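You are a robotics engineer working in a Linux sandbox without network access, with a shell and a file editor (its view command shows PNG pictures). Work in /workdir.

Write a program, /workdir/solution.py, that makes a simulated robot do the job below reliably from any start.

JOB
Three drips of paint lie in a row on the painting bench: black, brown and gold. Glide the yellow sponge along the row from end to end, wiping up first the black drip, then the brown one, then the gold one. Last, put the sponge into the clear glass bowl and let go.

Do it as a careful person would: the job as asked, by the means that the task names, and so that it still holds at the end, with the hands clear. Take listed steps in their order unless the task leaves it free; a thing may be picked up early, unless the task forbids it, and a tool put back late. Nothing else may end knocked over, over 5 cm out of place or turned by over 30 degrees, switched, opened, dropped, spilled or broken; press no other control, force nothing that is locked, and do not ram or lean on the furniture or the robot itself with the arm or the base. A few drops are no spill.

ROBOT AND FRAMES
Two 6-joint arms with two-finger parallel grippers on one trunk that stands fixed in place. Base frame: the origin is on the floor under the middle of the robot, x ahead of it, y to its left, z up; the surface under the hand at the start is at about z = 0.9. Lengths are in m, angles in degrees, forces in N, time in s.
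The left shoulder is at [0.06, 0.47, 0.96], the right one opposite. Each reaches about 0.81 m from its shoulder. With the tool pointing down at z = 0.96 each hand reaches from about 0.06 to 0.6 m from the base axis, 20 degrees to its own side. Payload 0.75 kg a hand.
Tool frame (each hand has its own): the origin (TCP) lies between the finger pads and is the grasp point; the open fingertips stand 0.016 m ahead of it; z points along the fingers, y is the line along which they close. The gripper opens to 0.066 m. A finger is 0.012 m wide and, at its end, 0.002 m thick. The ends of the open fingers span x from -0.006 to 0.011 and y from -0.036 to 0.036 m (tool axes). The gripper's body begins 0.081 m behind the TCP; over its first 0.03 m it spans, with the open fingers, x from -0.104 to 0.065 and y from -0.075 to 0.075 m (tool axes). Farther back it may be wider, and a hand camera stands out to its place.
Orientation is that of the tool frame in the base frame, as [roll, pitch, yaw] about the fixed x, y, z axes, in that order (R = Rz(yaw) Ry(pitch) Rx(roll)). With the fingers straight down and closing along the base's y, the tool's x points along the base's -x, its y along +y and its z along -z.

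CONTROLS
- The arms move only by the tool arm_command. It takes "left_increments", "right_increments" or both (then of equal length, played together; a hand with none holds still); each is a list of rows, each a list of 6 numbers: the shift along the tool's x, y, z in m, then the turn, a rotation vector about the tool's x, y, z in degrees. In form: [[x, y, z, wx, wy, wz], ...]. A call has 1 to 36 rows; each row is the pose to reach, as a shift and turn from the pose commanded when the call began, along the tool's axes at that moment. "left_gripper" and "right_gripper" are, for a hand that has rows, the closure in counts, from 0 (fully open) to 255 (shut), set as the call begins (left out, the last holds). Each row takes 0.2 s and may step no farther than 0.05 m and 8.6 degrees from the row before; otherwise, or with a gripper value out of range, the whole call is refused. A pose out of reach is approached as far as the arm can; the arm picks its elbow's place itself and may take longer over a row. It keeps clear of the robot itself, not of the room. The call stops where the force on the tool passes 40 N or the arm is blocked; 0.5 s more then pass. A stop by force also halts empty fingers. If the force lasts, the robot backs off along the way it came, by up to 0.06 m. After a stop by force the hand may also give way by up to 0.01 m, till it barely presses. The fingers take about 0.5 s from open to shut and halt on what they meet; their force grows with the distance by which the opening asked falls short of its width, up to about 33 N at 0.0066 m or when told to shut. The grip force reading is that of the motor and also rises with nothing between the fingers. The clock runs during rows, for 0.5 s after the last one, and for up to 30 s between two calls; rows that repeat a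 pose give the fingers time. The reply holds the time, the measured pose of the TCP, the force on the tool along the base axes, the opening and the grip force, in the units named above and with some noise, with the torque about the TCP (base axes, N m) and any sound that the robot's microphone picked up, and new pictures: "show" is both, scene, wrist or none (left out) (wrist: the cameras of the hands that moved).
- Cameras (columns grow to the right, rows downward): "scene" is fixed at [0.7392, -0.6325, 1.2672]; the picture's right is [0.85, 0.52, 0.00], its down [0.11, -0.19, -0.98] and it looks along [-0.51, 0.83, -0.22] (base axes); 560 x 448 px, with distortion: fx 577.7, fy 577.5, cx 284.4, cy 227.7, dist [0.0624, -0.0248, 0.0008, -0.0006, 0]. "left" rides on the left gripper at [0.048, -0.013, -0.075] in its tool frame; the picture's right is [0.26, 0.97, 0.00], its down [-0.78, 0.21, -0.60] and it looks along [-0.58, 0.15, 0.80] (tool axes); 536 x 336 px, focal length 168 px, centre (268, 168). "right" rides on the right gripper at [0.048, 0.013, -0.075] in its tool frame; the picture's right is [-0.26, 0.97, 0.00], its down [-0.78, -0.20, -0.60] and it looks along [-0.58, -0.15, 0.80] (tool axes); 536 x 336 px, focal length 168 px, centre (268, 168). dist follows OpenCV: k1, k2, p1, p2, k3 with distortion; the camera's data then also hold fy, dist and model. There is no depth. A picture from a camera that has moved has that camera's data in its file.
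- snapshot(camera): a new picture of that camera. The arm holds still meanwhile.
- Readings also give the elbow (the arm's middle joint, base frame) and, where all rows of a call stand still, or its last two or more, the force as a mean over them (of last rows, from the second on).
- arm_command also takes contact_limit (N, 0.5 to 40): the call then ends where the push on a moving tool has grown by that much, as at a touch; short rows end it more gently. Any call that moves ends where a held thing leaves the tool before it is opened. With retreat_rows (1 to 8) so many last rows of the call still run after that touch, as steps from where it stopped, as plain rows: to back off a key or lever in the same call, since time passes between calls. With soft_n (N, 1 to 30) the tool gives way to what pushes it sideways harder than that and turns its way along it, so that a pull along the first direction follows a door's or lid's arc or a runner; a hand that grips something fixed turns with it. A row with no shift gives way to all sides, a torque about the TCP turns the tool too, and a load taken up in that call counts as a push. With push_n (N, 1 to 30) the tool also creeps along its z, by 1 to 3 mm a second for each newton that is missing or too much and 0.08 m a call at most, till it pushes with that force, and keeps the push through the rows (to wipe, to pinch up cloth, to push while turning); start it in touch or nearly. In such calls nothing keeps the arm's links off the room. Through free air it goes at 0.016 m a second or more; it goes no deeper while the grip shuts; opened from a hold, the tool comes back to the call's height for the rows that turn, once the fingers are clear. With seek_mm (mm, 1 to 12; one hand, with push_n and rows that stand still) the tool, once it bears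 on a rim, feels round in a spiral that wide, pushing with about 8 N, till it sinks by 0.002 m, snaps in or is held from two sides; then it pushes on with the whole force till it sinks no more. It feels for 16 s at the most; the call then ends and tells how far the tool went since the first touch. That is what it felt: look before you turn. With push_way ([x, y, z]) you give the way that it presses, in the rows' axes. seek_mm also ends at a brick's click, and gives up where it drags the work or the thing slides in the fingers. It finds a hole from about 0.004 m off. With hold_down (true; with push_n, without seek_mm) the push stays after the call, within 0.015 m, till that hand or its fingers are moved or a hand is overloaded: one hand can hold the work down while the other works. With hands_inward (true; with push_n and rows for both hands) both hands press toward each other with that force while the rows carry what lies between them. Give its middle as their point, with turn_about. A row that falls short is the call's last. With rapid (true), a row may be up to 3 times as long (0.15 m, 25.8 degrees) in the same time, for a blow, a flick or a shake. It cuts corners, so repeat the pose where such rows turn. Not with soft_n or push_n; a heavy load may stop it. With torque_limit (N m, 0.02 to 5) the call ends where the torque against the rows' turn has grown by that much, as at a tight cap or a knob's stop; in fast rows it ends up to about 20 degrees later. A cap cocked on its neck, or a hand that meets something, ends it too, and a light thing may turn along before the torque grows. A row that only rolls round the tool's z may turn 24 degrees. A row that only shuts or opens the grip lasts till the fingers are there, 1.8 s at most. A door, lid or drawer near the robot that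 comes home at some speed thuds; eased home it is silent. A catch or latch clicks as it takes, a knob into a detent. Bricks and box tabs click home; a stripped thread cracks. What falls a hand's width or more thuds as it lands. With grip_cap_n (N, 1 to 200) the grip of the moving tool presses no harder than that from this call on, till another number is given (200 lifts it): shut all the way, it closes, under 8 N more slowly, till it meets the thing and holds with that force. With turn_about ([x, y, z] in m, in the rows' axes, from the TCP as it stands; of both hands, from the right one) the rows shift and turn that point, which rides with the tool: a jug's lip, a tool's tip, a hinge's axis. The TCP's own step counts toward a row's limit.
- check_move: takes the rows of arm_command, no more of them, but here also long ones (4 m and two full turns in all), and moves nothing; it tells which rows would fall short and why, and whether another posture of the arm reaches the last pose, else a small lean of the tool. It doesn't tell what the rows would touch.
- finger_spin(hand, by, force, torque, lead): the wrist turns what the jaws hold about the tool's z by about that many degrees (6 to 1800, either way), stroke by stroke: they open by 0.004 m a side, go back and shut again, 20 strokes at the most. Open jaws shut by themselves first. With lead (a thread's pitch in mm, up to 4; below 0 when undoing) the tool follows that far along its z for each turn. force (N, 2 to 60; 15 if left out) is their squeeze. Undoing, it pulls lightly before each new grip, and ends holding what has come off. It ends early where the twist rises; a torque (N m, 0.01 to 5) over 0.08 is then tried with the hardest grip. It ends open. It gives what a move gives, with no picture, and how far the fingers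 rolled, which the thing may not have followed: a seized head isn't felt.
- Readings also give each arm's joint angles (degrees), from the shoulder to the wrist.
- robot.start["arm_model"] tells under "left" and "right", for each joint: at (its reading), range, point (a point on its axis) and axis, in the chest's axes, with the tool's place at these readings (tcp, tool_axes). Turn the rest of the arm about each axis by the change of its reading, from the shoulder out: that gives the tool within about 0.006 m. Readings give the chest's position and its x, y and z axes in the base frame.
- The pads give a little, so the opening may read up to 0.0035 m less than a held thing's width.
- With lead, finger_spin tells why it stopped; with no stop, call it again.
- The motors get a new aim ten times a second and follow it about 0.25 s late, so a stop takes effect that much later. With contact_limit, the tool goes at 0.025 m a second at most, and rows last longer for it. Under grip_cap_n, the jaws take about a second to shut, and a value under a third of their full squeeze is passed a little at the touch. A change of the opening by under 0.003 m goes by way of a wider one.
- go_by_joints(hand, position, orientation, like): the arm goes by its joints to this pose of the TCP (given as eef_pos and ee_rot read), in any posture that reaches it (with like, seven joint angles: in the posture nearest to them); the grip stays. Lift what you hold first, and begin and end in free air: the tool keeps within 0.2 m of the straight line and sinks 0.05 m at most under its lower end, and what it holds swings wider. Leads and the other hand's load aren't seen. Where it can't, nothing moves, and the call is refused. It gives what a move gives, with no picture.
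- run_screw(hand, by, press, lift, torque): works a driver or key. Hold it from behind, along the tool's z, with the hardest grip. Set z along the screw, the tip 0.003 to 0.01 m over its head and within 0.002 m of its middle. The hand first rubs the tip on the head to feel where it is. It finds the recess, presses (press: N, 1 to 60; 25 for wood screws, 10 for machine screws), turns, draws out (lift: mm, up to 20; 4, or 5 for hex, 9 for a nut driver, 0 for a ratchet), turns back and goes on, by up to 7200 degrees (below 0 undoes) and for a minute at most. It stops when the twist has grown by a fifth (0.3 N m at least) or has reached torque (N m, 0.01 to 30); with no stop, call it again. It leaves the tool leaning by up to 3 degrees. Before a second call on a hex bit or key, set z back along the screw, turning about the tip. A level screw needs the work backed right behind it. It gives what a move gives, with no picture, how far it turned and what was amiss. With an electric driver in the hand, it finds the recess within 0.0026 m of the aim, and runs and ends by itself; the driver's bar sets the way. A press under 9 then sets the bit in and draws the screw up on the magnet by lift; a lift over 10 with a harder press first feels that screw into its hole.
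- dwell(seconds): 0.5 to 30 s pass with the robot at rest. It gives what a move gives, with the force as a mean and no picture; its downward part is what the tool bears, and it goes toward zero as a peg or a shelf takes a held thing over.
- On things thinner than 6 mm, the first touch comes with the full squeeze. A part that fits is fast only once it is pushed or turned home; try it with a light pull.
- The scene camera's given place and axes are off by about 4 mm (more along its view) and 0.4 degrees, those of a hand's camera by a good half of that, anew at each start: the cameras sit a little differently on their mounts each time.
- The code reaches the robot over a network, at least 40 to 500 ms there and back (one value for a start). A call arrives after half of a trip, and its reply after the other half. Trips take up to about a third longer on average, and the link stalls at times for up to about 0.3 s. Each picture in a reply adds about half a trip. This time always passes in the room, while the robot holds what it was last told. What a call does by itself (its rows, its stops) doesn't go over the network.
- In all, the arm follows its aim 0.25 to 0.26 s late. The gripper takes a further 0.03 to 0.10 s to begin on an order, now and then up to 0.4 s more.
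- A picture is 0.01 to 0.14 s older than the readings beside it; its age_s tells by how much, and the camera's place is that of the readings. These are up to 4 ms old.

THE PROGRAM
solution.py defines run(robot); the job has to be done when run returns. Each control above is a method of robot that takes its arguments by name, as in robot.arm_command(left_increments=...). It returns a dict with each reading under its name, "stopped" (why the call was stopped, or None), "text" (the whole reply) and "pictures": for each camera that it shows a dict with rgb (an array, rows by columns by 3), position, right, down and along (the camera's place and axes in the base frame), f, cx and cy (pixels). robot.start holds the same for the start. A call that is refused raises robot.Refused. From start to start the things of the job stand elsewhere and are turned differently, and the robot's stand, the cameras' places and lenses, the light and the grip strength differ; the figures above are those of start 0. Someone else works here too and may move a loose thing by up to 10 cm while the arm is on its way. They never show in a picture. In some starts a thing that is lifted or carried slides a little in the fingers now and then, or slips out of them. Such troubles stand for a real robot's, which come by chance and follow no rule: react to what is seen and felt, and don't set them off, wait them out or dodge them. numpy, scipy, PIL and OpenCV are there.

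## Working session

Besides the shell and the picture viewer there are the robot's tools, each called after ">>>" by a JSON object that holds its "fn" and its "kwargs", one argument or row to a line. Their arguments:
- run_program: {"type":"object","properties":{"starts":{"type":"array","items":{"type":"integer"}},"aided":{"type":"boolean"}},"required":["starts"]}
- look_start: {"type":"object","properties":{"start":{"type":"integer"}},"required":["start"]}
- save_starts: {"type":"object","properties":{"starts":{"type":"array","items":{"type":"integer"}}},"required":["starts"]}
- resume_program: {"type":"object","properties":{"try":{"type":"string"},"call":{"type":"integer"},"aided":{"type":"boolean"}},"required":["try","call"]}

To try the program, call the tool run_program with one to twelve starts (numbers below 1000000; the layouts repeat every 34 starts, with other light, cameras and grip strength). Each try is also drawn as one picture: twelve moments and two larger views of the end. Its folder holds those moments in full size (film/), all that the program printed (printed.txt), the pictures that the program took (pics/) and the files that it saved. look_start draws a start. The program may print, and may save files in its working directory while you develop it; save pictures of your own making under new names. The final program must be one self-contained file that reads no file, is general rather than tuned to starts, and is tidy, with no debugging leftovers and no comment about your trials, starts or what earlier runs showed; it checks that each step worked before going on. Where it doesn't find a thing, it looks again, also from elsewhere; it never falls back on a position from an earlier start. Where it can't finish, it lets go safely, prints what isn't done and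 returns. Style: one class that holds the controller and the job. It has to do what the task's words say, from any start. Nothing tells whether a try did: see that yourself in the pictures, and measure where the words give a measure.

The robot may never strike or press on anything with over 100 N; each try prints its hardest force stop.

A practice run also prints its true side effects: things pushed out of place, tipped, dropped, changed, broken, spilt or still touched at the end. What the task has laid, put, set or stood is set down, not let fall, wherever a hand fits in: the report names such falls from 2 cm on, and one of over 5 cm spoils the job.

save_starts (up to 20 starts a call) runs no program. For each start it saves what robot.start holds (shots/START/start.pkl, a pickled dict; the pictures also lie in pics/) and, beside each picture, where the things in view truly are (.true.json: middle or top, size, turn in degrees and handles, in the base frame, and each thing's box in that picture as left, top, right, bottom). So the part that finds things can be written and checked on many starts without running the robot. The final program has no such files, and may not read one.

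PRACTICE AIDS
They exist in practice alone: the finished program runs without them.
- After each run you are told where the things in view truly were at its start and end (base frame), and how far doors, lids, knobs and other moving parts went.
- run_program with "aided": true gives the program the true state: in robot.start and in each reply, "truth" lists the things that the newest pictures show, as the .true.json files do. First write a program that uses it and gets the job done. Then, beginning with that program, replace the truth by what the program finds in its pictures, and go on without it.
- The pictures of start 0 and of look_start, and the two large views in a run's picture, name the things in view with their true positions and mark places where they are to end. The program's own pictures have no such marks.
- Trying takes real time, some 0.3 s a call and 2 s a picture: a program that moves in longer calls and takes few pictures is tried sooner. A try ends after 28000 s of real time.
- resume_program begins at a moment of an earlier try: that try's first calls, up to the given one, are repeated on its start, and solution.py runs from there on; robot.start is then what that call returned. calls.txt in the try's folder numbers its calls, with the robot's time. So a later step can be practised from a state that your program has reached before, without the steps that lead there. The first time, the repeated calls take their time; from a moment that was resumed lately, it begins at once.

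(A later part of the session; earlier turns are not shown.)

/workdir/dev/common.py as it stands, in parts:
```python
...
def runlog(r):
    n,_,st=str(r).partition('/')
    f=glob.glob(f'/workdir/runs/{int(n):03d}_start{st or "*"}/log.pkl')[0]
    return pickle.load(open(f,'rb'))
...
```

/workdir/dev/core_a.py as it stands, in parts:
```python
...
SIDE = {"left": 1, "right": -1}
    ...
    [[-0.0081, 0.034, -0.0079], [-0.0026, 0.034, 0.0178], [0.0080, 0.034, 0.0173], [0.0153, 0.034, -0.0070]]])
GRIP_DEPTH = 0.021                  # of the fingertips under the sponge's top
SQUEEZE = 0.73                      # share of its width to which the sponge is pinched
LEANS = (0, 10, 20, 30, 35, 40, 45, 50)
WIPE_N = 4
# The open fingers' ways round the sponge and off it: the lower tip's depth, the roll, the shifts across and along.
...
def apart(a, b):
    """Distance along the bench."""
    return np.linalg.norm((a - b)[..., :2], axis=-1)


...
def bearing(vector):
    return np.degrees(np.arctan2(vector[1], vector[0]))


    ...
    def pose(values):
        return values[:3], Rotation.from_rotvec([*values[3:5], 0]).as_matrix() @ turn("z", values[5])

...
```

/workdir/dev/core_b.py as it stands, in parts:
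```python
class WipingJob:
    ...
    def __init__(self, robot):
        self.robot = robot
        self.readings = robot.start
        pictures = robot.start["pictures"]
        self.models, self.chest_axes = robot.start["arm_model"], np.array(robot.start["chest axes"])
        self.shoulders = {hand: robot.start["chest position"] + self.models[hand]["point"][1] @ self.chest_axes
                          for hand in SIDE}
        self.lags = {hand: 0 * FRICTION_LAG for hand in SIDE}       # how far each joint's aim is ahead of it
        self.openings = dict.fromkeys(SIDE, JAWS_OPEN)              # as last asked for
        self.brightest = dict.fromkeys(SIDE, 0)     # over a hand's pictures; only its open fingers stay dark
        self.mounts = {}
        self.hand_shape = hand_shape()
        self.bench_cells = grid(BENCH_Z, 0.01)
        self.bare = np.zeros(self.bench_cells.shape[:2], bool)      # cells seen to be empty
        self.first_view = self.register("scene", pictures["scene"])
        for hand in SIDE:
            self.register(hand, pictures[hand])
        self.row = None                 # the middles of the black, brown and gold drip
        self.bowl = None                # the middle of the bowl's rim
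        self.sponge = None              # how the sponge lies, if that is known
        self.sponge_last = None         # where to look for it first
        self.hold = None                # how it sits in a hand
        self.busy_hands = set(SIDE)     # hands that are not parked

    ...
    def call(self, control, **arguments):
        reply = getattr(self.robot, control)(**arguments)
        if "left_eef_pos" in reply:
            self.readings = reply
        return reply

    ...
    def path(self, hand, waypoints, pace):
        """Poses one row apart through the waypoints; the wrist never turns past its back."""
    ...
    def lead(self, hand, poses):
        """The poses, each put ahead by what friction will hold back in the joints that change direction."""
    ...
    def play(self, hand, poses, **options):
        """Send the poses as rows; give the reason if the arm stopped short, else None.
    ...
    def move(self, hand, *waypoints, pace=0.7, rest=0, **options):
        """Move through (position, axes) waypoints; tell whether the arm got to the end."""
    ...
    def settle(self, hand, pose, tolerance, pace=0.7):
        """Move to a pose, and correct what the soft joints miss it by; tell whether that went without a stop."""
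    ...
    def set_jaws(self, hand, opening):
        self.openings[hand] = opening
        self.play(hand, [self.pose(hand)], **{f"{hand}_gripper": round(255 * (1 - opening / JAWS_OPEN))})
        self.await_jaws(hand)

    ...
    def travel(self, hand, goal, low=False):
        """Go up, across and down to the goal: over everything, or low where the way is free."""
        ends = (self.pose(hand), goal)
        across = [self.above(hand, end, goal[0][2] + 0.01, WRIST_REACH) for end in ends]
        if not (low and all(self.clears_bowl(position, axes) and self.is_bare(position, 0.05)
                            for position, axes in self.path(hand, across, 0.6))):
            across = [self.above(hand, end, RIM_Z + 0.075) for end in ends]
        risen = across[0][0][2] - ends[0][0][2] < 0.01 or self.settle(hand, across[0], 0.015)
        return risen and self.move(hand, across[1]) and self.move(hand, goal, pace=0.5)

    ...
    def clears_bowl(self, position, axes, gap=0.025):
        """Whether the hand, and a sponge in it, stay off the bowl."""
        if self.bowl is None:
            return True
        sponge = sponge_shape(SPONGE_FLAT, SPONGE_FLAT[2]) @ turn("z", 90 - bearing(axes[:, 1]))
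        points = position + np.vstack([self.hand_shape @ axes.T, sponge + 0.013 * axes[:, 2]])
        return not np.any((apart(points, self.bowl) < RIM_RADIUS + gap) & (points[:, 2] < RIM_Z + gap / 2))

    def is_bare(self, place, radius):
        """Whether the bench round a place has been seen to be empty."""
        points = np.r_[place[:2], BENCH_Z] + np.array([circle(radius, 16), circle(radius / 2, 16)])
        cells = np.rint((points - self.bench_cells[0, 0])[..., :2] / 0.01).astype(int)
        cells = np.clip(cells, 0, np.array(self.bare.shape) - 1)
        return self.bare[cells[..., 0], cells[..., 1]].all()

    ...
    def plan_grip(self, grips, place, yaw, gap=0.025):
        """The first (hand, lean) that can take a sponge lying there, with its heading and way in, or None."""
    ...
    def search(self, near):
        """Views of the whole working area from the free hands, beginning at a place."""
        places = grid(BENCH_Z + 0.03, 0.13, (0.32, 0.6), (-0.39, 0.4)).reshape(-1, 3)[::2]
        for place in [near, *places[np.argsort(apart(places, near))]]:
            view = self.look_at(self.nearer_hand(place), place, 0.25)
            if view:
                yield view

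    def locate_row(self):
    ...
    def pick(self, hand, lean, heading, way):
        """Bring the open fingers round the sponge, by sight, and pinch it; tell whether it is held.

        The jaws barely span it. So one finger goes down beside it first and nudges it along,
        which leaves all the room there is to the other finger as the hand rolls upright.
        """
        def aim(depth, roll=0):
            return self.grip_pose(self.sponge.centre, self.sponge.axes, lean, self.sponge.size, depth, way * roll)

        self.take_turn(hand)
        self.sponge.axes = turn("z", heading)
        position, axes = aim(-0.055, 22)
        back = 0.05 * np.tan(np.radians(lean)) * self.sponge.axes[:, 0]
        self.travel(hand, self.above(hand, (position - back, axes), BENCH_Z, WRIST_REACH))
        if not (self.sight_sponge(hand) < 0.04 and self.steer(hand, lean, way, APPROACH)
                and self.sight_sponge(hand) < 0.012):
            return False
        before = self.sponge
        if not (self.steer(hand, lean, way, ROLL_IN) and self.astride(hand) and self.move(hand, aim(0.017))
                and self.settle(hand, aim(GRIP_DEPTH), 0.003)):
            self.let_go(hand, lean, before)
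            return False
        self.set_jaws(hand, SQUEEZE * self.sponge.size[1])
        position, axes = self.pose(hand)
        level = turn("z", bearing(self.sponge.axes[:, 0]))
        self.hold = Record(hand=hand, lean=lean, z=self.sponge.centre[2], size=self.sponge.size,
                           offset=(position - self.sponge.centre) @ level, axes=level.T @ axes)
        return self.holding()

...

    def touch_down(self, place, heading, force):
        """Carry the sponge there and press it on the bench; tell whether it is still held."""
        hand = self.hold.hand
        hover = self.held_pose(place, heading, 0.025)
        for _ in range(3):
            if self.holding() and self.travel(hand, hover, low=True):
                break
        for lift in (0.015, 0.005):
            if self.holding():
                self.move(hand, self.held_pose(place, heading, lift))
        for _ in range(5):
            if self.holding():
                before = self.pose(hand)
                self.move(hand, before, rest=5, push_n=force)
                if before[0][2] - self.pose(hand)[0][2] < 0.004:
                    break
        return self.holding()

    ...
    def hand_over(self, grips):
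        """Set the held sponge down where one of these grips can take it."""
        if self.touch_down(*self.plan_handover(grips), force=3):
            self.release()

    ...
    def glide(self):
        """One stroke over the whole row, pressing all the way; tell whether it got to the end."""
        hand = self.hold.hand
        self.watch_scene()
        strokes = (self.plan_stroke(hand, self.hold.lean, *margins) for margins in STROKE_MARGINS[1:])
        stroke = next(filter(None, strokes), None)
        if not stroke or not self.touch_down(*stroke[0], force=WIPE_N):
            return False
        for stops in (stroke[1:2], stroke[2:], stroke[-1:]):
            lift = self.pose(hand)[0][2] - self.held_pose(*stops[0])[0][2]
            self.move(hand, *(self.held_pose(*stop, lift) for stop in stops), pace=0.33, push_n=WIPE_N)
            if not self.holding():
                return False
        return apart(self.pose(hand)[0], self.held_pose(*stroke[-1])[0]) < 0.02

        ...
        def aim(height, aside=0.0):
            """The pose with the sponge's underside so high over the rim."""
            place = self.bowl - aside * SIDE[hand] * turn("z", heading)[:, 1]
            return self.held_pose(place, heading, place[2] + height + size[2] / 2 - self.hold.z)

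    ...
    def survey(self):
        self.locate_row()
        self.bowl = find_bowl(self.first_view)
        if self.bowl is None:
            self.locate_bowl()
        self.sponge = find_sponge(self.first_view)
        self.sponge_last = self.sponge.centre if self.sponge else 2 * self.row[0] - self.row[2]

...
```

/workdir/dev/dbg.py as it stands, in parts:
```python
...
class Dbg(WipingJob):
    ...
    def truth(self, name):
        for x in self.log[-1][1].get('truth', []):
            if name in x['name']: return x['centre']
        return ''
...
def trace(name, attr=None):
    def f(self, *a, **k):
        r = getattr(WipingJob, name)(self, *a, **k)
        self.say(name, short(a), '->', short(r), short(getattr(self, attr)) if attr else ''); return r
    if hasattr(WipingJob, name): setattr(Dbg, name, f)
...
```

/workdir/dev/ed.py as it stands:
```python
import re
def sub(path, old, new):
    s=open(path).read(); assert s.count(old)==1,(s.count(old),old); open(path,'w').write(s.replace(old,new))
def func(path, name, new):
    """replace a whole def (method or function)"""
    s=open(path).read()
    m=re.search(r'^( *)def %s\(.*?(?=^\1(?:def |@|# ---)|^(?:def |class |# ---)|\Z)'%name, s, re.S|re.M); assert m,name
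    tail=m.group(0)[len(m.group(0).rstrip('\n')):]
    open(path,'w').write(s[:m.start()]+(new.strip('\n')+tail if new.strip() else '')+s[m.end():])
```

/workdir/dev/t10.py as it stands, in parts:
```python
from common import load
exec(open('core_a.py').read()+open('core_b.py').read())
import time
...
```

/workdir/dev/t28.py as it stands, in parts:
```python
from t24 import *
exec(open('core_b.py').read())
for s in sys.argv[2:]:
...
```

```bash
cd /workdir/dev && sed -n '8,30p' e8.py | cut -c1-190; cat e9.py | cut -c1-200; for f in /workdir/runs/021_*/printed.txt; do head -c 700 $f; done; for f in /workdir/runs/01[0-9]_*/printed.txt; do echo $(dirname $f | cut -d/ -f4):$(wc -c < $f); done | grep -v ':0' | tr '\n' ' '
```

```text
    def tips():
        p,R=j.pose(h); sp=j.sponge
        return (np.array([(p+R@(FINGERTIP+[0,k*0.034,0])-sp.centre)@sp.axes-[0,k*0.0325,0.016] for k in (s,-s)])[:,1:]*[s,1]*1000).round(1).ravel()
    for cyc in range(4):
        want=(0,40,45,30)[cyc]; D=rng.choice([0.012,0.015]); cap=rng.choice([0,8,12])
        _,lean,hd=j.plan_grip([(h,l) for l in sorted(LEANS,key=lambda l:abs(l-want))],j.sponge.centre,bearing(j.sponge.axes[:,0]))
        j.sponge.axes=turn('z',hd)
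        ok=[s for s in (1,-1) if j.reaches(h,*aim(lean,0.01,20,0.006,s))] or [1]; s=rng.choice(ok)
        j.say('CYCLE',lean,hd,'D',D,'cap',cap,'s',s,ok)
        p,R=aim(lean,-0.055,20,0.006,s); j.travel(h,j.above(h,(p-0.05*np.tan(np.radians(lean))*j.sponge.axes[:,0],R),BENCH_Z),low=True)
        assert j.sight_sponge(h,hd)
        for d in (-0.035,-0.02): j.move(h,aim(lean,d,20,0.006,s))
        assert j.sight_sponge(h,hd)
        for d,r,o in ((-0.008,20,0.006),(0.002,20,0.005),(0.009,20,0.002),(0.009,18,-0.003),(0.009,14,-0.005),(0.009,10,-0.007),(0.009,5,-0.009),(0.011,0,-0.011),(D,0,-0.011)):
            j.move(h,aim(lean,d,r,o,s)); j.say('TIP',r,tips())
        j.look(h); j.say('PIC in')
        if cap: j.call('arm_command',left_increments=[[0]*6]*4,left_gripper=255,grip_cap_n=int(cap))
        else: j.call('arm_command',left_increments=[[0]*6]*4,left_gripper=125,grip_cap_n=200)
        j.say('CLOSED')
        p,R=j.pose(h); j.move(h,(p+0.06*UP,R)); j.look(h); j.say('PIC held')
        for z in (0.025,0.014,0.008,0.004): j.move(h,(p+z*UP,R))
        j.move(h,j.pose(h),rest=2,opening=JAWS_OPEN); j.say('OPENED')
        j.move(h,(p+0.055*UP,R),step=0.015); j.say('LIFTED')

def EXP(j):
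    j.survey(); g=j.wiping_grips()
    grip=j.plan_grip([(h,l) for l in LEANS for h in SIDE], j.sponge.centre, bearing(j.sponge.axes[:,0])); h=grip[0]
    real=j.set_jaws; j.set_jaws=lambda *a: None; j.holding=lambda: True
    j.pick(*grip); P=j.pose(h)
    def w(o): return f"{o[h+'_width']*1000:.0f}/{o[h+'_grip_force']:.0f}{'S' if o.get('stopped') else ''}"
    def raw(rows, opening=None):
        k={h+'_increments':rows}
        if opening is not None: k[h+'_gripper']=int(round(255*(1-opening/66)))
        return w(j.call('arm_command',**k))
    Z=[[0]*6]
    for steps in ([40.4],[58,52,46,40.4],[48],[34]):
        out=[raw(Z*4,s) for s in steps]+['| dwell']
        out+=[w(j.call('dwell',seconds=0.5)) for _ in range(6)]+['| still']
        out+=[raw(Z) for _ in range(3)]+['| move']
        for _ in range(2):
            for d in ([0,0,.02],[.02,0,.02],[0,0,.02],[0,0,0.001]):
                j.play(h,j.path(h,j.lead(h,j.path(h,[(P[0]+d,P[1])],0.15)),1),None,None); out.append(w(j.readings))
        j.settle(h,P,0.002)
        print(steps,' '.join(out),j.truth('sponge')); raw(Z*4,66)
[40.4] 42/6S | dwell 33/9 41/5 41/6 41/6 41/6 41/6 | still 41/6 41/6 41/6 | move 41/6 41/6 41/5 41/6 41/6 41/5 41/6 41/6 [0.346, 0.235, 0.916]
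[58, 52, 46, 40.4] 61/1 52/4 50/4S 45/4S | dwell 38/8 42/6 41/6 41/6 41/6 41/7 | still 41/6 41/6 41/6 | move 41/6 41/5 41/6 41/6 41/6 41/7 41/6 41/7 [0.346, 0.235, 0.917]
[48] 52/4S | dwell 48/5 48/5 48/5 48/5 48/5 48/5 | still 48/5 48/6 48/5 | move 48/5 48/5 48/5 48/4 48/5 48/5 48/4 48/5 [0.347, 0.235, 0.917]
[34] 39/7S | dwell 38/7 37/6 32/11 32/10 33/9 32/9 | still 32/10 39/6 34/9S | move 36/8S 38/7S 36/7S 36/7S 36/8S 36/7S 36/8S 36/7S [0.347, 0.236, 0.917]
[40.4] 55/2S | dwell 55/2 43/6 41/6 41/6 41/6 41/6 | still 41/6 41/6 41/6 | move 41/6 41/6 41/6 41/6 41/6 41/6 41/6 42/6 [0.494, 0.375, 0.917]
[58, 52, 46, 40.4] 62/1 56/2S 48/4S 43/6S | dwell 41/6 41/6 42/7 42/6 42/6 42/6 | still 42/6 42/6 42/6 | move 42/5 42/5 42/5 42/5 42/5 42/6 42/6 42/6 [0.494, 0.375, 0.917]
[48] 47/4S | dwell 50/4 49/5 49/5 49/4 49/5 49/4 | still 49/4 49/4 49/4 | move 48/4 48/4 48/4 48/4 48/4 48/4 48/4 48/5 [0.495, 0.376, 0.916]
[34] 37/7S | dwell 36/8 36/7 36/8 36/7 36/8 36/8 | still 36/7 36/8 36/8 | move 36/8 36/7 36/7 36/7 36/7 36/6 36/7 35/7 [0.495, 0.376, 0.917]
[40.4] 45/6S | dwell 45/5 42/5 37/8 45/5 42/6 37/8 | still 43/6S 42/6S 45/5S | move 42/10S 42/6S 42/6S 42/6S 38/13S 42/6S 43/6S 45/4S [0.295, 0.109, 0.916]
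[58, 52, 46, 40.4] 58/2 52/4S 48/4S 43/8S | dwell 41/7 41/7 41/7 41/6 41/6 41/7 | still 41/6 41/7 41/6 | move 40/4 45/5S 43/9S 42/6S 42/6S 42/6S 45/5S 40/6S [0.295, 0.108, 0.917]
[48] 52/4S | dwell 52/4 49/4 49/4 49/5 49/5 49/4 | still 49/5 49/4 49/5 | move 49/4 49/4 49/4 49/4 49/4 49/5 49/4 49/4 [0.294, 0.109, 0.916]
[34] 38/7S | dwell 38/7 32/10 33/9 28/13 36/7 32/9 | still 32/9 32/9S 38/10S | move 38/6S 39/8S 39/6S 39/7S 39/6S 38/7S 39/6S 38/8S [0.295, 0.109, 0.917]
010_start22:470 011_start22:1428 014_start0:690 017_start1:81 017_start20:102 017_start22:103 017_start26:102 017_start29:79 017_start6:82 017_start9:102 018_start2:479 018_start20:479 019_start26:79 019_start29:82 
```

```bash
cd /workdir/dev && python3 - <<'EOF'
from ed import *
A,B='core_a.py','core_b.py'
sub(A,'GRIP_DEPTH = 0.021 ','GRIP_DEPTH = 0.019 ')
sub(A,'WIPE_N = 4','PRESS_N = 2                         # the joints\' friction adds some newtons to this')
s=open(B).read()
s=s.replace(', force=WIPE_N','').replace(', force=3','').replace('push_n=WIPE_N','push_n=PRESS_N').replace('push_n=force','push_n=PRESS_N').replace('def touch_down(self, place, heading, force)','def touch_down(self, place, heading)')
s=s.replace('self.move(hand, aim(0.017))','self.move(hand, aim(0.016))')
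open(B,'w').write(s)
sub(B,'''        self.set_jaws(hand, SQUEEZE * self.sponge.size[1])
''','''        self.set_jaws(hand, SQUEEZE * self.sponge.size[1])
        self.bare |= apart(self.bench_cells, self.sponge.centre) < 0.075
''')
sub(B,'''        if not (low and all(self.clears_bowl(position, axes) and self.is_bare(position, 0.05)''','''        if not (low and all(self.clears_bowl(position, axes) and self.is_bare(position, 0.045)''')
sub(B,'''        self.locate_row()
''','''        self.locate_row()
        for drip in self.row:
            self.bare |= apart(self.bench_cells, drip) < 0.05
''')
sub(B,'# cells seen to be empty','# cells where nothing stands')
EOF
cat > t41.py <<'EOF'
# one-line digest per start
import sys,re,glob,numpy as np
for n in sys.argv[1:]:
  for f in sorted(glob.glob(f'/workdir/runs/{int(n):03d}_*/trace.txt')):
    out=[]; P=[]; held=False; top=0
    for l in open(f):
        m=re.search(r'\. (.) \d+ (P?) ?\[([-\d., ]+)\]',l)
        if m:
            z=float(m.group(3).split(',')[2]); top=max(top,z)
            if m.group(2): P.append(z)
            last=z
        elif '] pick' in l: a=l.split('(')[1].split(','); out.append(f" {a[0][0]}{a[1]}{'' if 'True' in l else 'X'}"); z0=last; top=0
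        elif 'astride' in l and 'False' in l: out.append('a')
        elif 'touch_down' in l: out.append('^' if top>1.02 else '_'); top=0
        elif '] glide' in l: out.append(f"G{(min(P or [z0])-z0)*1000:.0f}{'' if 'True' in l else 'X'}"); P=[]; top=0
        elif 'free_fingertips' in l: out.append(str(l.count('True')))
        elif 'left the tool' in l: out.append('~')
        elif 'passed its limit' in l: out.append('!')
        elif '!!' in l: out.append('?')
        elif 'lower_into' in l: out.append('B' if 'True' in l else 'BX')
        elif 'row_is_clean' in l: out.append('C' if 'True' in l else 'CX')
        elif 'sponge_in_bowl' in l: out.append('I' if 'True' in l else 'IX')
        elif 'look_at' in l: out.append('o')
        elif 'locate_sponge' in l: out.append('S')
    print(re.search(r'start(\d+)',f).group(1)+':'+''.join(out))
EOF
python3 t41.py 25 | cut -c1-100; cat core_a.py core_b.py dbg.py > ../solution.py && python3 -m py_compile ../solution.py
```

```text
10:a00000000
11: l30~~^~G2^12Ca1?10012 r0Xa1?112 r0Xa1?101?2 r0Xa1?2 r0Xa1?2 r0Xa1?2 r0Xa1?2 r0Xa1?2 r0X
12: l45^G-3^12C r0B12I
13: l35^G-18^12C r0B12I
14:oo l40^G-12^12C r0B12I
15: l0^012 r50^G2^12C r0B12I
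16:~ l45~~^G-7^12C~ r0~~~~B012I
17:~ l35~^~!!G-12X^12~ l40_G-7^12C~ r0~~B12I
18: l0^12 r30_G-16^12C~ r0B000000200
19:a12 l50X l50^G3^12C r0B12I
```

>>> {"fn": "run_program", "kwargs": {
  "starts": [10,11,18,21,23,24,25,27,28,30,31,32],
  "aided": true
}}

```text
start 10: the program ran to its end; ended at 167 s after 150 calls; force stops 0; side effects: none; picture: runs/028_start10/film.png
truly, at the start (base frame, m): sponge middle [0.375, 0.096, 0.916]; glass test bowl middle [0.487, -0.303, 0.94], turned -101.0 degrees; kitchen scale tare button middle [0.614, -0.225, 0.919], slid to -0.0 (shut 0.0, open 0.002); mint green paintbrush middle [0.637, 0.605, 0.904], turned -12.0 degrees
truly, at the end (base frame, m): sponge middle [0.485, -0.307, 0.938]; glass test bowl middle [0.487, -0.303, 0.94], turned -100.0 degrees
truly, parts that move: kitchen scale tare button slides from 0 (shut) to 2 (open) mm: -0 at the start, -0 to -0 on the way, -0 at the end; dial turns from 0 (shut) to 355 (open) degrees: 0 at the start, 0 to 0 on the way, 0 at the end

start 11: the program ran to its end; ended at 112 s after 104 calls; force stops 0; side effects: none; picture: runs/028_start11/film.png
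truly, at the start (base frame, m): sponge middle [0.361, 0.352, 0.916]; glass test bowl middle [0.36, -0.165, 0.94], turned -126.0 degrees; blue mould plunger middle [0.59, 0.205, 0.932], turned -90.0 degrees; shower steamer middle [0.63, -0.5, 0.921], turned -90.0 degrees; shower steamer middle [0.63, -0.425, 0.921], turned -90.0 degrees; blue mould sleeve middle [0.65, 0.31, 0.937], turned -90.0 degrees; teaspoon middle [0.605, 0.065, 0.907], turned -6.0 degrees
truly, at the end (base frame, m): sponge middle [0.36, -0.164, 0.941]; glass test bowl middle [0.36, -0.165, 0.94], turned -126.0 degrees; shower steamer middle [0.63, -0.5, 0.921], turned -90.0 degrees; shower steamer middle [0.63, -0.425, 0.921], turned -90.0 degrees; mint green paintbrush middle [0.587, 0.705, 0.904], turned -12.0 degrees
truly, parts that move: kitchen scale tare button slides from 0 (shut) to 2 (open) mm: -0 at the start, -0 to -0 on the way, -0 at the end; dial turns from 0 (shut) to 355 (open) degrees: 0 at the start, 0 to 0 on the way, 0 at the end

start 18: the program ran to its end; ended at 161 s after 153 calls; force stops 0; side effects: none; picture: runs/028_start18/film.png
truly, at the start (base frame, m): sponge middle [0.345, 0.217, 0.916]; glass test bowl middle [0.361, -0.349, 0.94], turned 76.0 degrees; mint green paintbrush middle [0.587, 0.505, 0.904], turned -12.0 degrees; teaspoon middle [0.605, -0.135, 0.907], turned -6.0 degrees; blue mould plunger middle [0.59, 0.005, 0.932], turned -90.0 degrees; kitchen scale middle [0.65, -0.27, 0.909], turned -90.0 degrees
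truly, at the end (base frame, m): sponge middle [0.362, -0.349, 0.938]; glass test bowl middle [0.361, -0.349, 0.94], turned 76.0 degrees; mint green paintbrush middle [0.587, 0.505, 0.904], turned -12.0 degrees; pink weighing bowl middle [0.65, -0.455, 0.926], turned -90.0 degrees; shower steamer middle [0.63, -0.625, 0.921], turned -90.0 degrees
truly, parts that move: turntable plate turns from 0 (shut) to 360 (open) degrees: 0 at the start, 0 to 0 on the way, 0 at the end; kitchen scale tare button slides from 0 (shut) to 2 (open) mm: -0 at the start, -0 to -0 on the way, -0 at the end; dial turns from 0 (shut) to 355 (open) degrees: 0 at the start, 0 to 0 on the way, 0 at the end

start 21: the program ran to its end; ended at 185 s after 133 calls; force stops 0; side effects: none; picture: runs/028_start21/film.png
truly, at the start (base frame, m): sponge middle [0.29, 0.205, 0.916]; glass test bowl middle [0.387, -0.269, 0.94], turned 26.0 degrees; blue mould plunger middle [0.59, 0.105, 0.932], turned -90.0 degrees; kitchen scale tare button middle [0.564, -0.225, 0.919], slid to -0.0 (shut 0.0, open 0.002); teaspoon middle [0.605, -0.035, 0.907], turned -6.0 degrees
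truly, at the end (base frame, m): sponge middle [0.382, -0.268, 0.939]; glass test bowl middle [0.387, -0.269, 0.94], turned 26.0 degrees; shower steamer middle [0.63, -0.525, 0.921], turned -90.0 degrees; shower steamer middle [0.63, -0.6, 0.921], turned -90.0 degrees; kitchen scale tare button middle [0.564, -0.225, 0.919], slid to -0.0 (shut 0.0, open 0.002); pink weighing bowl middle [0.65, -0.355, 0.926], turned -90.0 degrees
truly, parts that move: kitchen scale tare button slides from 0 (shut) to 2 (open) mm: -0 at the start, -0 to -0 on the way, -0 at the end; dial turns from 0 (shut) to 355 (open) degrees: 0 at the start, 0 to 0 on the way, 0 at the end

start 23: the program ran to its end; ended at 159 s after 114 calls; force stops 0; side effects: none; picture: runs/028_start23/film.png
truly, at the start (base frame, m): sponge middle [0.469, 0.351, 0.916]; glass test bowl middle [0.495, -0.31, 0.94], turned 83.0 degrees; blue mould plunger middle [0.64, 0.155, 0.932], turned -90.0 degrees; kitchen scale tare button middle [0.614, -0.175, 0.919], slid to -0.0 (shut 0.0, open 0.002)
truly, at the end (base frame, m): sponge middle [0.494, -0.311, 0.937]; glass test bowl middle [0.495, -0.31, 0.94], turned 83.0 degrees
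truly, parts that move: kitchen scale tare button slides from 0 (shut) to 2 (open) mm: -0 at the start, -0 to -0 on the way, -0 at the end; turntable plate turns from 0 (shut) to 360 (open) degrees: 0 at the start, 0 to 0 on the way, 0 at the end; dial turns from 0 (shut) to 355 (open) degrees: 0 at the start, 0 to 0 on the way, 0 at the end

start 24: the program ran to its end; ended at 153 s after 158 calls; force stops 0; side effects: none; picture: runs/028_start24/film.png
truly, at the start (base frame, m): sponge middle [0.381, 0.256, 0.916]; glass test bowl middle [0.422, -0.335, 0.94], turned -152.0 degrees; mint green paintbrush middle [0.587, 0.555, 0.904], turned -12.0 degrees; blue mould plunger middle [0.59, 0.055, 0.932], turned -90.0 degrees; teaspoon middle [0.605, -0.085, 0.907], turned -6.0 degrees
truly, at the end (base frame, m): sponge middle [0.422, -0.335, 0.941]; glass test bowl middle [0.422, -0.335, 0.94], turned -152.0 degrees; shower steamer middle [0.63, -0.575, 0.921], turned -90.0 degrees; pink weighing bowl middle [0.65, -0.405, 0.926], turned -90.0 degrees
truly, parts that move: turntable plate turns from 0 (shut) to 360 (open) degrees: 0 at the start, 0 to 0 on the way, 0 at the end; dial turns from 0 (shut) to 355 (open) degrees: 0 at the start, 0 to 0 on the way, 0 at the end; kitchen scale tare button slides from 0 (shut) to 2 (open) mm: -0 at the start, -0 to -0 on the way, -0 at the end

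start 25: the program ran to its end; ended at 147 s after 138 calls; force stops 0; side effects: none; picture: runs/028_start25/film.png
truly, at the start (base frame, m): sponge middle [0.483, 0.3, 0.916]; glass test bowl middle [0.302, -0.182, 0.94], turned -87.0 degrees; blue mould plunger middle [0.59, 0.205, 0.932], turned -90.0 degrees; shower steamer middle [0.63, -0.5, 0.921], turned -90.0 degrees; shower steamer middle [0.63, -0.425, 0.921], turned -90.0 degrees; teaspoon middle [0.605, 0.065, 0.907], turned -6.0 degrees; blue mould sleeve middle [0.65, 0.31, 0.937], turned -90.0 degrees
truly, at the end (base frame, m): sponge middle [0.304, -0.183, 0.938]; glass test bowl middle [0.302, -0.182, 0.94], turned -87.0 degrees; shower steamer middle [0.63, -0.5, 0.921], turned -90.0 degrees; shower steamer middle [0.63, -0.425, 0.921], turned -90.0 degrees; blue mould sleeve middle [0.65, 0.31, 0.937], turned -90.0 degrees
truly, parts that move: kitchen scale tare button slides from 0 (shut) to 2 (open) mm: -0 at the start, -0 to -0 on the way, -0 at the end; turntable plate turns from 0 (shut) to 360 (open) degrees: 0 at the start, 0 to 0 on the way, 0 at the end; dial turns from 0 (shut) to 355 (open) degrees: 0 at the start, 0 to 0 on the way, 0 at the end

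start 27: the program ran to its end; ended at 186 s after 181 calls; force stops 0; side effects: none; picture: runs/028_start27/film.png
truly, at the start (base frame, m): sponge middle [0.389, 0.401, 0.916]; glass test bowl middle [0.392, -0.234, 0.94], turned 37.0 degrees; blue mould plunger middle [0.59, 0.205, 0.932], turned -90.0 degrees; shower steamer middle [0.63, -0.5, 0.921], turned -90.0 degrees; shower steamer middle [0.63, -0.425, 0.921], turned -90.0 degrees; blue mould sleeve middle [0.65, 0.31, 0.937], turned -90.0 degrees
truly, at the end (base frame, m): sponge middle [0.393, -0.234, 0.94]; glass test bowl middle [0.392, -0.234, 0.94], turned 37.0 degrees; shower steamer middle [0.63, -0.5, 0.921], turned -90.0 degrees; shower steamer middle [0.63, -0.425, 0.921], turned -90.0 degrees
truly, parts that move: turntable plate turns from 0 (shut) to 360 (open) degrees: 0 at the start, 0 to 0 on the way, 0 at the end; kitchen scale tare button slides from 0 (shut) to 2 (open) mm: -0 at the start, -0 to -0 on the way, -0 at the end; dial turns from 0 (shut) to 355 (open) degrees: 0 at the start, 0 to 0 on the way, 0 at the end

start 28: the program ran to its end; ended at 142 s after 129 calls; force stops 0; side effects: none; picture: runs/028_start28/film.png
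truly, at the start (base frame, m): sponge middle [0.383, 0.255, 0.916]; glass test bowl middle [0.423, -0.287, 0.94], turned -18.0 degrees; kitchen scale tare button middle [0.614, -0.175, 0.919], slid to -0.0 (shut 0.0, open 0.002); blue mould plunger middle [0.64, 0.155, 0.932], turned -90.0 degrees
truly, at the end (base frame, m): sponge middle [0.425, -0.287, 0.938]; glass test bowl middle [0.423, -0.287, 0.94], turned -18.0 degrees
truly, parts that move: kitchen scale tare button slides from 0 (shut) to 2 (open) mm: -0 at the start, -0 to -0 on the way, -0 at the end; dial turns from 0 (shut) to 355 (open) degrees: 0 at the start, 0 to 0 on the way, 0 at the end

start 30: the program ran to its end; ended at 111 s after 119 calls; force stops 0; side effects: none; picture: runs/028_start30/film.png
truly, at the start (base frame, m): sponge middle [0.474, 0.342, 0.916]; glass test bowl middle [0.349, -0.206, 0.94], turned -12.0 degrees; blue mould plunger middle [0.59, 0.155, 0.932], turned -90.0 degrees; kitchen scale tare button middle [0.564, -0.175, 0.919], slid to -0.0 (shut 0.0, open 0.002); blue mould sleeve middle [0.65, 0.26, 0.937], turned -90.0 degrees; teaspoon middle [0.605, 0.015, 0.907], turned -6.0 degrees
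truly, at the end (base frame, m): sponge middle [0.345, -0.204, 0.937]; glass test bowl middle [0.348, -0.207, 0.94], turned -10.0 degrees; shower steamer middle [0.63, -0.475, 0.921], turned -90.0 degrees; shower steamer middle [0.63, -0.55, 0.921], turned -90.0 degrees; mint green paintbrush middle [0.587, 0.655, 0.904], turned -12.0 degrees
truly, parts that move: kitchen scale tare button slides from 0 (shut) to 2 (open) mm: -0 at the start, -0 to -0 on the way, -0 at the end; turntable plate turns from 0 (shut) to 360 (open) degrees: 0 at the start, 0 to 0 on the way, 0 at the end; dial turns from 0 (shut) to 355 (open) degrees: 0 at the start, 0 to 0 on the way, 0 at the end

start 31: the program ran to its end; ended at 113 s after 123 calls; force stops 0; side effects: none; picture: runs/028_start31/film.png
truly, at the start (base frame, m): sponge middle [0.353, 0.324, 0.916]; glass test bowl middle [0.326, -0.168, 0.94], turned 169.0 degrees; shower steamer middle [0.63, -0.475, 0.921], turned -90.0 degrees; blue mould plunger middle [0.59, 0.155, 0.932], turned -90.0 degrees; shower steamer middle [0.63, -0.55, 0.921], turned -90.0 degrees
truly, at the end (base frame, m): sponge middle [0.326, -0.168, 0.94]; glass test bowl middle [0.326, -0.168, 0.94], turned 169.0 degrees; shower steamer middle [0.63, -0.475, 0.921], turned -90.0 degrees; shower steamer middle [0.63, -0.55, 0.921], turned -90.0 degrees; mint green paintbrush middle [0.587, 0.655, 0.904], turned -12.0 degrees
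truly, parts that move: kitchen scale tare button slides from 0 (shut) to 2 (open) mm: -0 at the start, -0 to -0 on the way, -0 at the end; dial turns from 0 (shut) to 355 (open) degrees: 0 at the start, 0 to 0 on the way, 0 at the end

start 32: the program ran to its end; ended at 124 s after 122 calls; force stops 0; side effects: none; picture: runs/028_start32/film.png
truly, at the start (base frame, m): sponge middle [0.394, 0.269, 0.916]; glass test bowl middle [0.383, -0.32, 0.94], turned 20.0 degrees; kitchen scale tare button middle [0.564, -0.275, 0.919], slid to -0.0 (shut 0.0, open 0.002); mint green paintbrush middle [0.587, 0.555, 0.904], turned -12.0 degrees; teaspoon middle [0.605, -0.085, 0.907], turned -6.0 degrees; kitchen scale middle [0.65, -0.22, 0.909], turned -90.0 degrees; blue mould plunger middle [0.59, 0.055, 0.932], turned -90.0 degrees
truly, at the end (base frame, m): sponge middle [0.383, -0.319, 0.941]; glass test bowl middle [0.383, -0.32, 0.94], turned 20.0 degrees; kitchen scale tare button middle [0.564, -0.275, 0.919], slid to -0.0 (shut 0.0, open 0.002); shower steamer middle [0.63, -0.575, 0.921], turned -90.0 degrees; pink weighing bowl middle [0.65, -0.405, 0.926], turned -90.0 degrees
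truly, parts that move: kitchen scale tare button slides from 0 (shut) to 2 (open) mm: -0 at the start, -0 to -0 on the way, -0 at the end; turntable plate turns from 0 (shut) to 360 (open) degrees: 0 at the start, 0 to 0 on the way, 0 at the end; dial turns from 0 (shut) to 355 (open) degrees: 0 at the start, 0 to 0 on the way, 0 at the end
```

```bash
cd /workdir/dev; python3 t41.py 28 | cut -c1-120
```

```text
10: l50?????_G-6_0012C r0B1112I
11:~ l30_~~~~~G1~~^CS~ r0~~~~BXI
18: l0_12 r30_G-13_12C r0B22I
21: l50?????_G-1^12oC r0B1112I
23: l40_G-8_12C r0B12I
24: l0_12 r40_G-14_12C r0B22I
25:oo l30_G-9_12C r0B1112I
27:~ l20~~_G-8~_0012C~ r0?BXIXoS~ r0B22I
28: l35~~_~~G-8~_12C r0B22I
30: l35_G-2_012C r0B12I
31: l40_G-4^12C r0B012I
32: l50?_G-9_012C r0B22I
```

View /workdir/runs/028_start28/film.png

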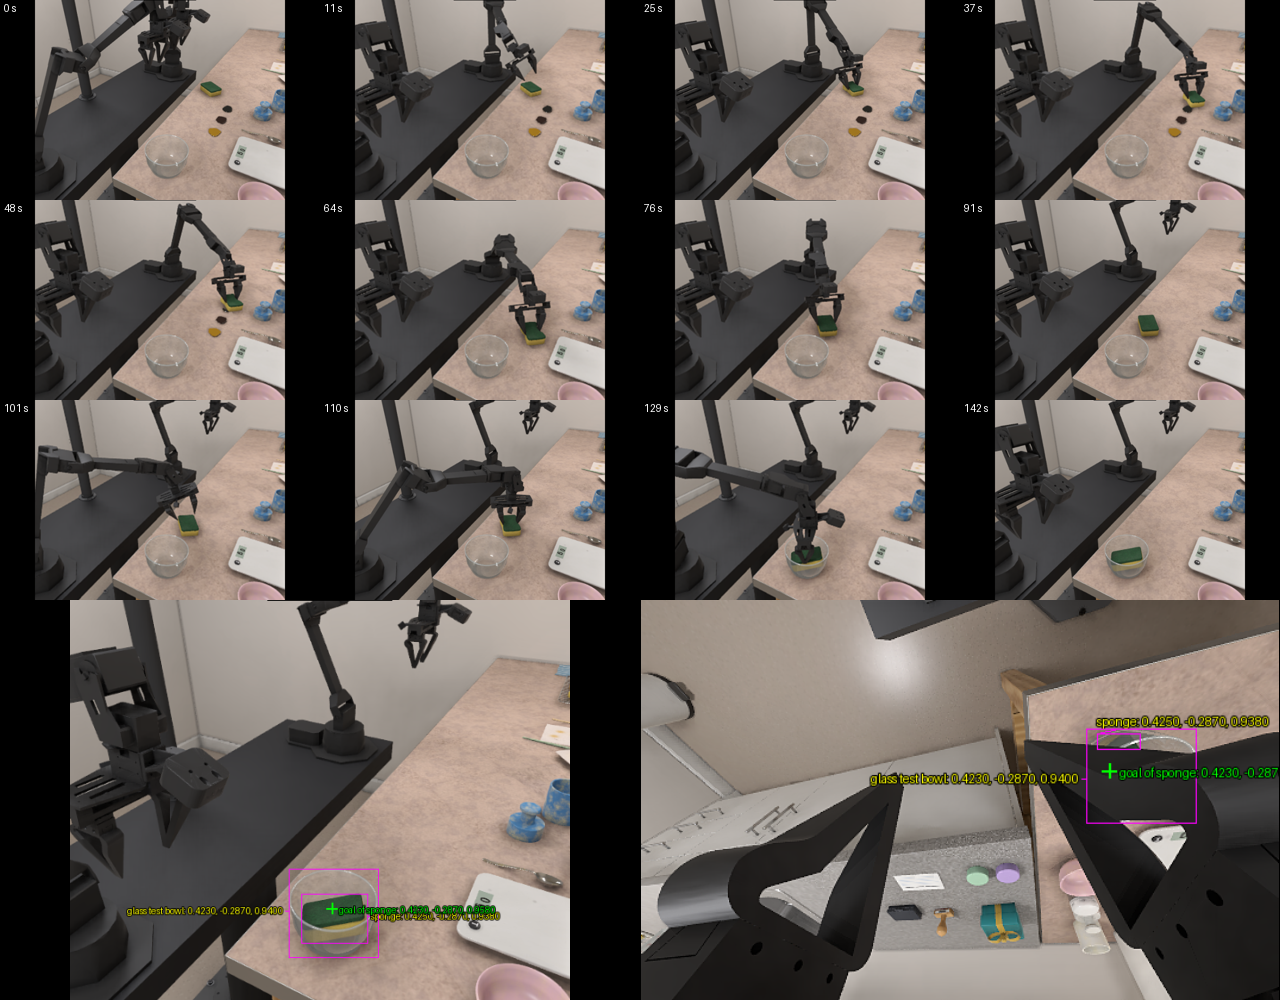

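```bash
cd /workdir/dev && cat > t42.py <<'EOF'
import sys,numpy as np
from common import runlog
for a in sys.argv[1:]:
    r,h,ids=a.split(':'); h={'l':'left','r':'right'}[h]; lo,hi=map(int,ids.split('-')); L=runlog(r); out=[]
    for i in range(lo,min(hi+1,len(L))):
        n,o=L[i]
        if h+'_width' not in o: continue
        t=[t['centre'] for t in o.get('truth',[]) if t['name']=='sponge']; p=np.array(o[h+'_eef_pos'])
        d=f"{(p[2]-t[0][2])*1000:.0f}" if t else '?'
        out.append(f"{i}{'d' if n=='dwell' else 'P' if 'push_n' in o['args'] else ''}:z{p[2]*1000:.0f}/{d} w{o[h+'_width']*1000:.0f}/{o[h+'_grip_force']:.1f}{'S' if o['stopped'] else ''}")
    print(a,' | '.join(out))
EOF
./tr 28 11 0 400 q | grep 'pick\|glide\|lower\|locate_sp' | cut -c1-60;./tr 28 27 0 400 q | grep 'pick\|lower\|!! \[' | cut -c1-150; python3 t42.py 28/11:l:17-56 28/11:r:72-101;  ./tr 28 10 0 400 q | grep '!!' | head -3; ./tr 28 32 0 400 q | grep '!!' | head -3
```

```text
19 pick (left,30,29.744,-1) -> True 
44 glide () -> True 
59 locate_sponge () -> None {[0.332 -0.02 0.924] [0.3 0.1 10
77 pick (right,0,100.765,-1) -> True 
101 lower_into_bowl () -> False 
26 pick (left,20,277.472,1) -> True 
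110 pick (right,0,113.583,-1) -> True 
113 !! ['heard: thud']
117 lower_into_bowl () -> False 
145 pick (right,0,120.707,-1) -> True 
159 lower_into_bowl () -> True 
28/11:l:17-56 17:z928/12 w66/0.1 | 18:z928/12 w49/4.2S | 19d:z928/12 w49/4.4 | 21:z960/14 w48/4.6 | 22:z964/20 w48/4.1 | 23:z954/20 w48/4.9 | 24:z941/20 w48/4.6 | 25:z934/18 w48/5.0 | 26P:z933/17 w48/5.3 | 27P:z932/16 w48/5.0 | 28P:z928/12 w49/4.5S | 29d:z929/13 w48/5.3 | 30P:z930/14 w49/4.3S | 31d:z929/13 w44/7.5 | 32d:z929/13 w48/4.8 | 33d:z930/14 w48/5.0 | 34P:z931/15 w49/4.9S | 35d:z930/14 w48/4.9 | 36P:z931/15 w49/4.9S | 37d:z931/15 w51/3.6 | 38d:z931/15 w44/7.1 | 39d:z931/15 w48/4.8 | 40d:z931/15 w48/4.9 | 41P:z928/12 w51/3.5S | 42d:z928/12 w48/5.3 | 43d:z929/13 w48/5.3 | 44P:z930/14 w48/4.9 | 45:z949/19 w49/4.5S | 46d:z946/19 w49/4.0 | 47:z954/19 w49/4.1 | 48:z960/19 w51/3.6S | 49d:z960/20 w49/4.2 | 50d:z960/44 w47/0.1 | 51:z952/36 w47/0.1 | 52:z953/37 w47/0.5 | 53:z1049/133 w47/0.1 | 54:z1053/137 w66/0.1 | 55d:z1054/138 w66/0.1 | 56:z1136/220 w66/0.2
28/11:r:72-101 73:z928/12 w66/0.0 | 74:z933/16 w66/0.0 | 75:z934/17 w50/5.0S | 76d:z934/17 w47/3.7 | 77d:z934/17 w49/3.9 | 79:z942/18 w51/3.4S | 80d:z940/18 w46/3.7 | 81d:z940/18 w48/4.1 | 82:z1046/18 w45/4.3 | 83:z1055/17 w49/3.5 | 84:z1056/18 w48/3.8S | 85d:z1056/18 w48/4.4 | 86:z1056/18 w47/4.0S | 87d:z1056/18 w47/4.2 | 88:z1056/18 w51/2.7 | 90:z1041/18 w45/4.5 | 91:z1022/18 w46/4.1 | 93:z1031/18 w47/4.2 | 95:z1028/17 w48/4.2S | 96d:z1029/88 w47/0.0 | 97:z1015/74 w47/0.0 | 98:z1003/62 w47/0.1 | 99:z1052/111 w47/0.0 | 100:z1055/114 w65/0.0 | 101d:z1055/114 w65/0.0
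22 !! ["left hand out of reach,approached as far as the arm can: row 3 (row 3: the arm can't take that pose from this posture; short by 0.019 m and 5.
23 !! ["left hand out of reach,approached as far as the arm can: row 1 (row 1: the arm can't take that pose from this posture; short by 0.018 m and 5.
24 !! ["left hand out of reach,approached as far as the arm can: row 1 (row 1: the arm can't take that pose from this posture; short by 0.016 m and 5.
22 !! ["left hand out of reach,approached as far as the arm can: row 13 (row 13: the arm can't take that pose from this posture; short by 0.009 m and 
```

```bash
cd /workdir/dev && python3 t42.py 28/27:r:106-114 28/27:r:143-150 28/28:l:17-42 25/11:l:18-30 25/16:r:86-112; python3 -c "
from common import runlog
for r,i in (('28/10',20),('28/10',22),('28/21',30),('28/32',22)):
  for k in range(i,i+3):
    o=runlog(r)[k][1]
    if 'left_eef_pos' in o: print(r,k,o['left_eef_pos'],o['left_ee_rot'],o['left_joint angles']); break
print(runlog('28/10')[0][1]['arm_model']['left']['range'])"
```

```text
28/27:r:106-114 106:z924/7 w66/0.1 | 107:z933/17 w66/0.1 | 108:z934/17 w52/3.2S | 109d:z934/17 w47/4.0 | 110d:z934/17 w47/4.3 | 112:z1050/19 w47/4.1 | 113:z1057/141 w47/0.0 | 114:z1062/146 w47/0.0
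28/27:r:143-150 143d:z933/16 w52/3.0 | 144d:z933/16 w50/3.2 | 145d:z933/16 w48/4.2 | 147:z1047/17 w48/4.5 | 148:z1058/18 w48/3.8 | 149:z1058/18 w48/4.7
28/28:l:17-42 17:z929/13 w66/0.1 | 18:z928/12 w46/6.1 | 19d:z928/12 w40/6.9 | 20d:z928/12 w52/4.1 | 21d:z928/12 w48/5.0 | 22d:z928/12 w48/5.4 | 24:z961/14 w49/4.8S | 25d:z961/14 w46/5.2 | 26d:z961/15 w46/4.4 | 27:z957/15 w47/5.1 | 28:z966/15 w46/4.9 | 29:z952/15 w45/5.0 | 30:z942/14 w51/3.8 | 31:z933/15 w48/5.5 | 32P:z932/14 w51/3.3S | 33d:z932/15 w46/4.9 | 34d:z932/15 w46/5.5 | 35P:z932/14 w51/3.5 | 36P:z925/9 w51/4.2S | 37d:z925/9 w46/6.2 | 38d:z926/10 w47/5.9 | 39P:z930/13 w46/6.1 | 40P:z920/5 w49/4.6 | 41P:z920/5 w51/3.6S | 42d:z921/6 w46/7.1
25/11:l:18-30 19:z925/9 w48/5.0 | 20d:z925/9 w48/5.4 | 22:z1015/11 w49/4.3S | 23d:z1012/11 w52/4.1 | 24d:z1011/10 w48/6.7 | 25d:z1011/11 w47/5.5 | 26:z1050/15 w60/0.4 | 27:z1054/28 w46/2.7 | 28:z948/27 w45/3.5 | 29:z942/25 w51/3.0 | 30:z937/21 w49/3.9S
25/16:r:86-112 86:z930/14 w66/0.1 | 88:z929/13 w50/5.3S | 89d:z929/13 w46/5.5 | 90d:z929/13 w48/4.9 | 92:z1049/15 w46/4.9 | 93:z1054/14 w52/3.6 | 94:z1053/14 w52/3.8 | 96:z1036/14 w47/4.7 | 97:z1020/14 w49/4.4S | 98d:z1020/14 w46/5.2 | 99d:z1020/14 w46/5.0 | 100:z1020/15 w46/5.0 | 102:z1017/15 w48/4.4S | 103d:z1017/15 w44/6.0 | 104d:z1018/15 w51/4.0 | 105d:z1018/15 w44/5.2 | 106d:z1018/15 w47/0.0 | 107d:z1018/15 w47/4.7 | 108:z1015/15 w50/7.3S | 109d:z1015/15 w39/6.8 | 110d:z1016/15 w47/5.0 | 111d:z1016/15 w50/4.3 | 112d:z1016/15 w47/5.0
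28/10 21 [0.3666, 0.1022, 0.9558] [-177.0, 51.2, 151.2] [58.3, 5.5, 0.0, 119.5, -71.8, 20.8, 89.8]
28/10 22 [0.3998, 0.1197, 0.9573] [-176.5, 51.0, 140.2] [46.6, 5.1, 0.0, 119.6, -23.2, 4.7, 27.3]
28/21 30 [0.4533, -0.1313, 0.9255] [176.6, 50.5, 108.0] [53.9, 51.4, 0.0, 47.8, 19.9, 32.7, -28.7]
28/32 22 [0.4305, 0.1673, 0.9643] [175.5, 51.6, 135.1] [39.3, 2.7, 0.0, 121.5, -1.8, 4.1, -1.8]
[[-175.0, 175.0], [-104.0, 70.0], [0.0, 0.0], [2.0, 178.0], [-175.0, 175.0], [-105.0, 126.0], [-175.0, 175.0]]
```

```bash
cd /workdir/dev && for f in $(grep -l CYCLE /workdir/runs/*/trace.txt); do echo $f; grep -A1 -B1 'CYCLE\|CLOSED' $f | grep -v '^--' | awk '/CYCLE/{printf "\n cap %s:", $9; s=0; next} / \. /{printf " %s/%s", $(NF-4), $(NF-3)}'; echo; done | head -30
cat > e14.py <<'EOF'

def EXP(j):
    j.survey()
    grip=j.plan_grip([(h,l) for l in LEANS for h in SIDE], j.sponge.centre, bearing(j.sponge.axes[:,0])); h=grip[0]
    j.set_jaws=lambda *a: None; j.holding=lambda: True
    j.pick(*grip); P=j.pose(h)
    def w(o): return f"{o[h+'_width']*1000:.0f}/{o[h+'_grip_force']:.0f}{'S' if o.get('stopped') else ''}"
    def raw(rows, opening=None, **k):
        k[h+'_increments']=rows
        if opening is not None: k[h+'_gripper']=int(round(255*(1-opening/66)))
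        return w(j.call('arm_command',**k))
    Z=[[0]*6]
    for op,cap in ((47.4,200),(36,5),(30,7),(0,5)):
        out=[raw(Z,op,grip_cap_n=cap)]+['|']
        out+=[w(j.call('dwell',seconds=0.5)) for _ in range(5)]+['|']
        for _ in range(3):
            for d in ([0,0,.02],[.02,0,.02],[0,0,.02],[0,0,0.001]):
                j.play(h,j.path(h,j.lead(h,j.path(h,[(P[0]+d,P[1])],0.15)),1)); out.append(w(j.readings))
        j.settle(h,P,0.002)
        print(op,cap,' '.join(out),j.truth('sponge')[2],raw(Z*4,66),w(j.call('dwell',seconds=1)))
EOF
cat core_a.py core_b.py dbg.py e14.py > ../solution.py
```

```text
/workdir/runs/018_start0/trace.txt

 cap 8: 0.0659/0.2 0.0393/5.2 0.0349/5.0
 cap 8: 0.0657/0.0 0.0281/5.2 0.0235/4.6
 cap 12: 0.0656/0.0 0.0263/7.4 0.0223/8.0
 cap 12: 0.0662/0.1 0.0241/7.9 0.0202/6.8
/workdir/runs/018_start2/trace.txt

 cap 8: 0.0659/0.0 0.0361/5.0 0.0318/4.7
 cap 12: 0.0659/0.0 0.0001/18.1 0.0001/17.7
/workdir/runs/018_start20/trace.txt
 0.0661/0.1
 cap 12: 0.0661/0.1 0.0255/8.8 0.0137/6.0
 cap 12: 0.0658/0.1 0.0222/7.3 0.0001/16.6
 cap 0: 0.0657/0.1 0.034/3.1 0.034/2.5
 cap 8: 0.0661/0.0 0.0022/7.7 0.0022/9.8
/workdir/runs/018_start22/trace.txt

 cap 8: 0.0658/0.0 0.0327/5.2 0.0279/4.9
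 cap 8: 0.0661/0.0 0.0377/5.3 0.0326/4.6
 cap 0: 0.0659/0.1 0.0377/3.3
 cap 0: 0.066/0.0 0.0347/5.0
/workdir/runs/018_start4/trace.txt

 cap 12: 0.0659/0.0 0.0222/7.6 0.0001/19.2
 cap 0: 0.0659/0.0 0.0354/5.0 0.0386/2.3
 cap 0: 0.066/0.0 0.0349/4.4 0.0345/4.3
 cap 12: 0.0656/0.0 0.025/8.3 0.0198/7.9
/workdir/runs/018_start6/trace.txt
```

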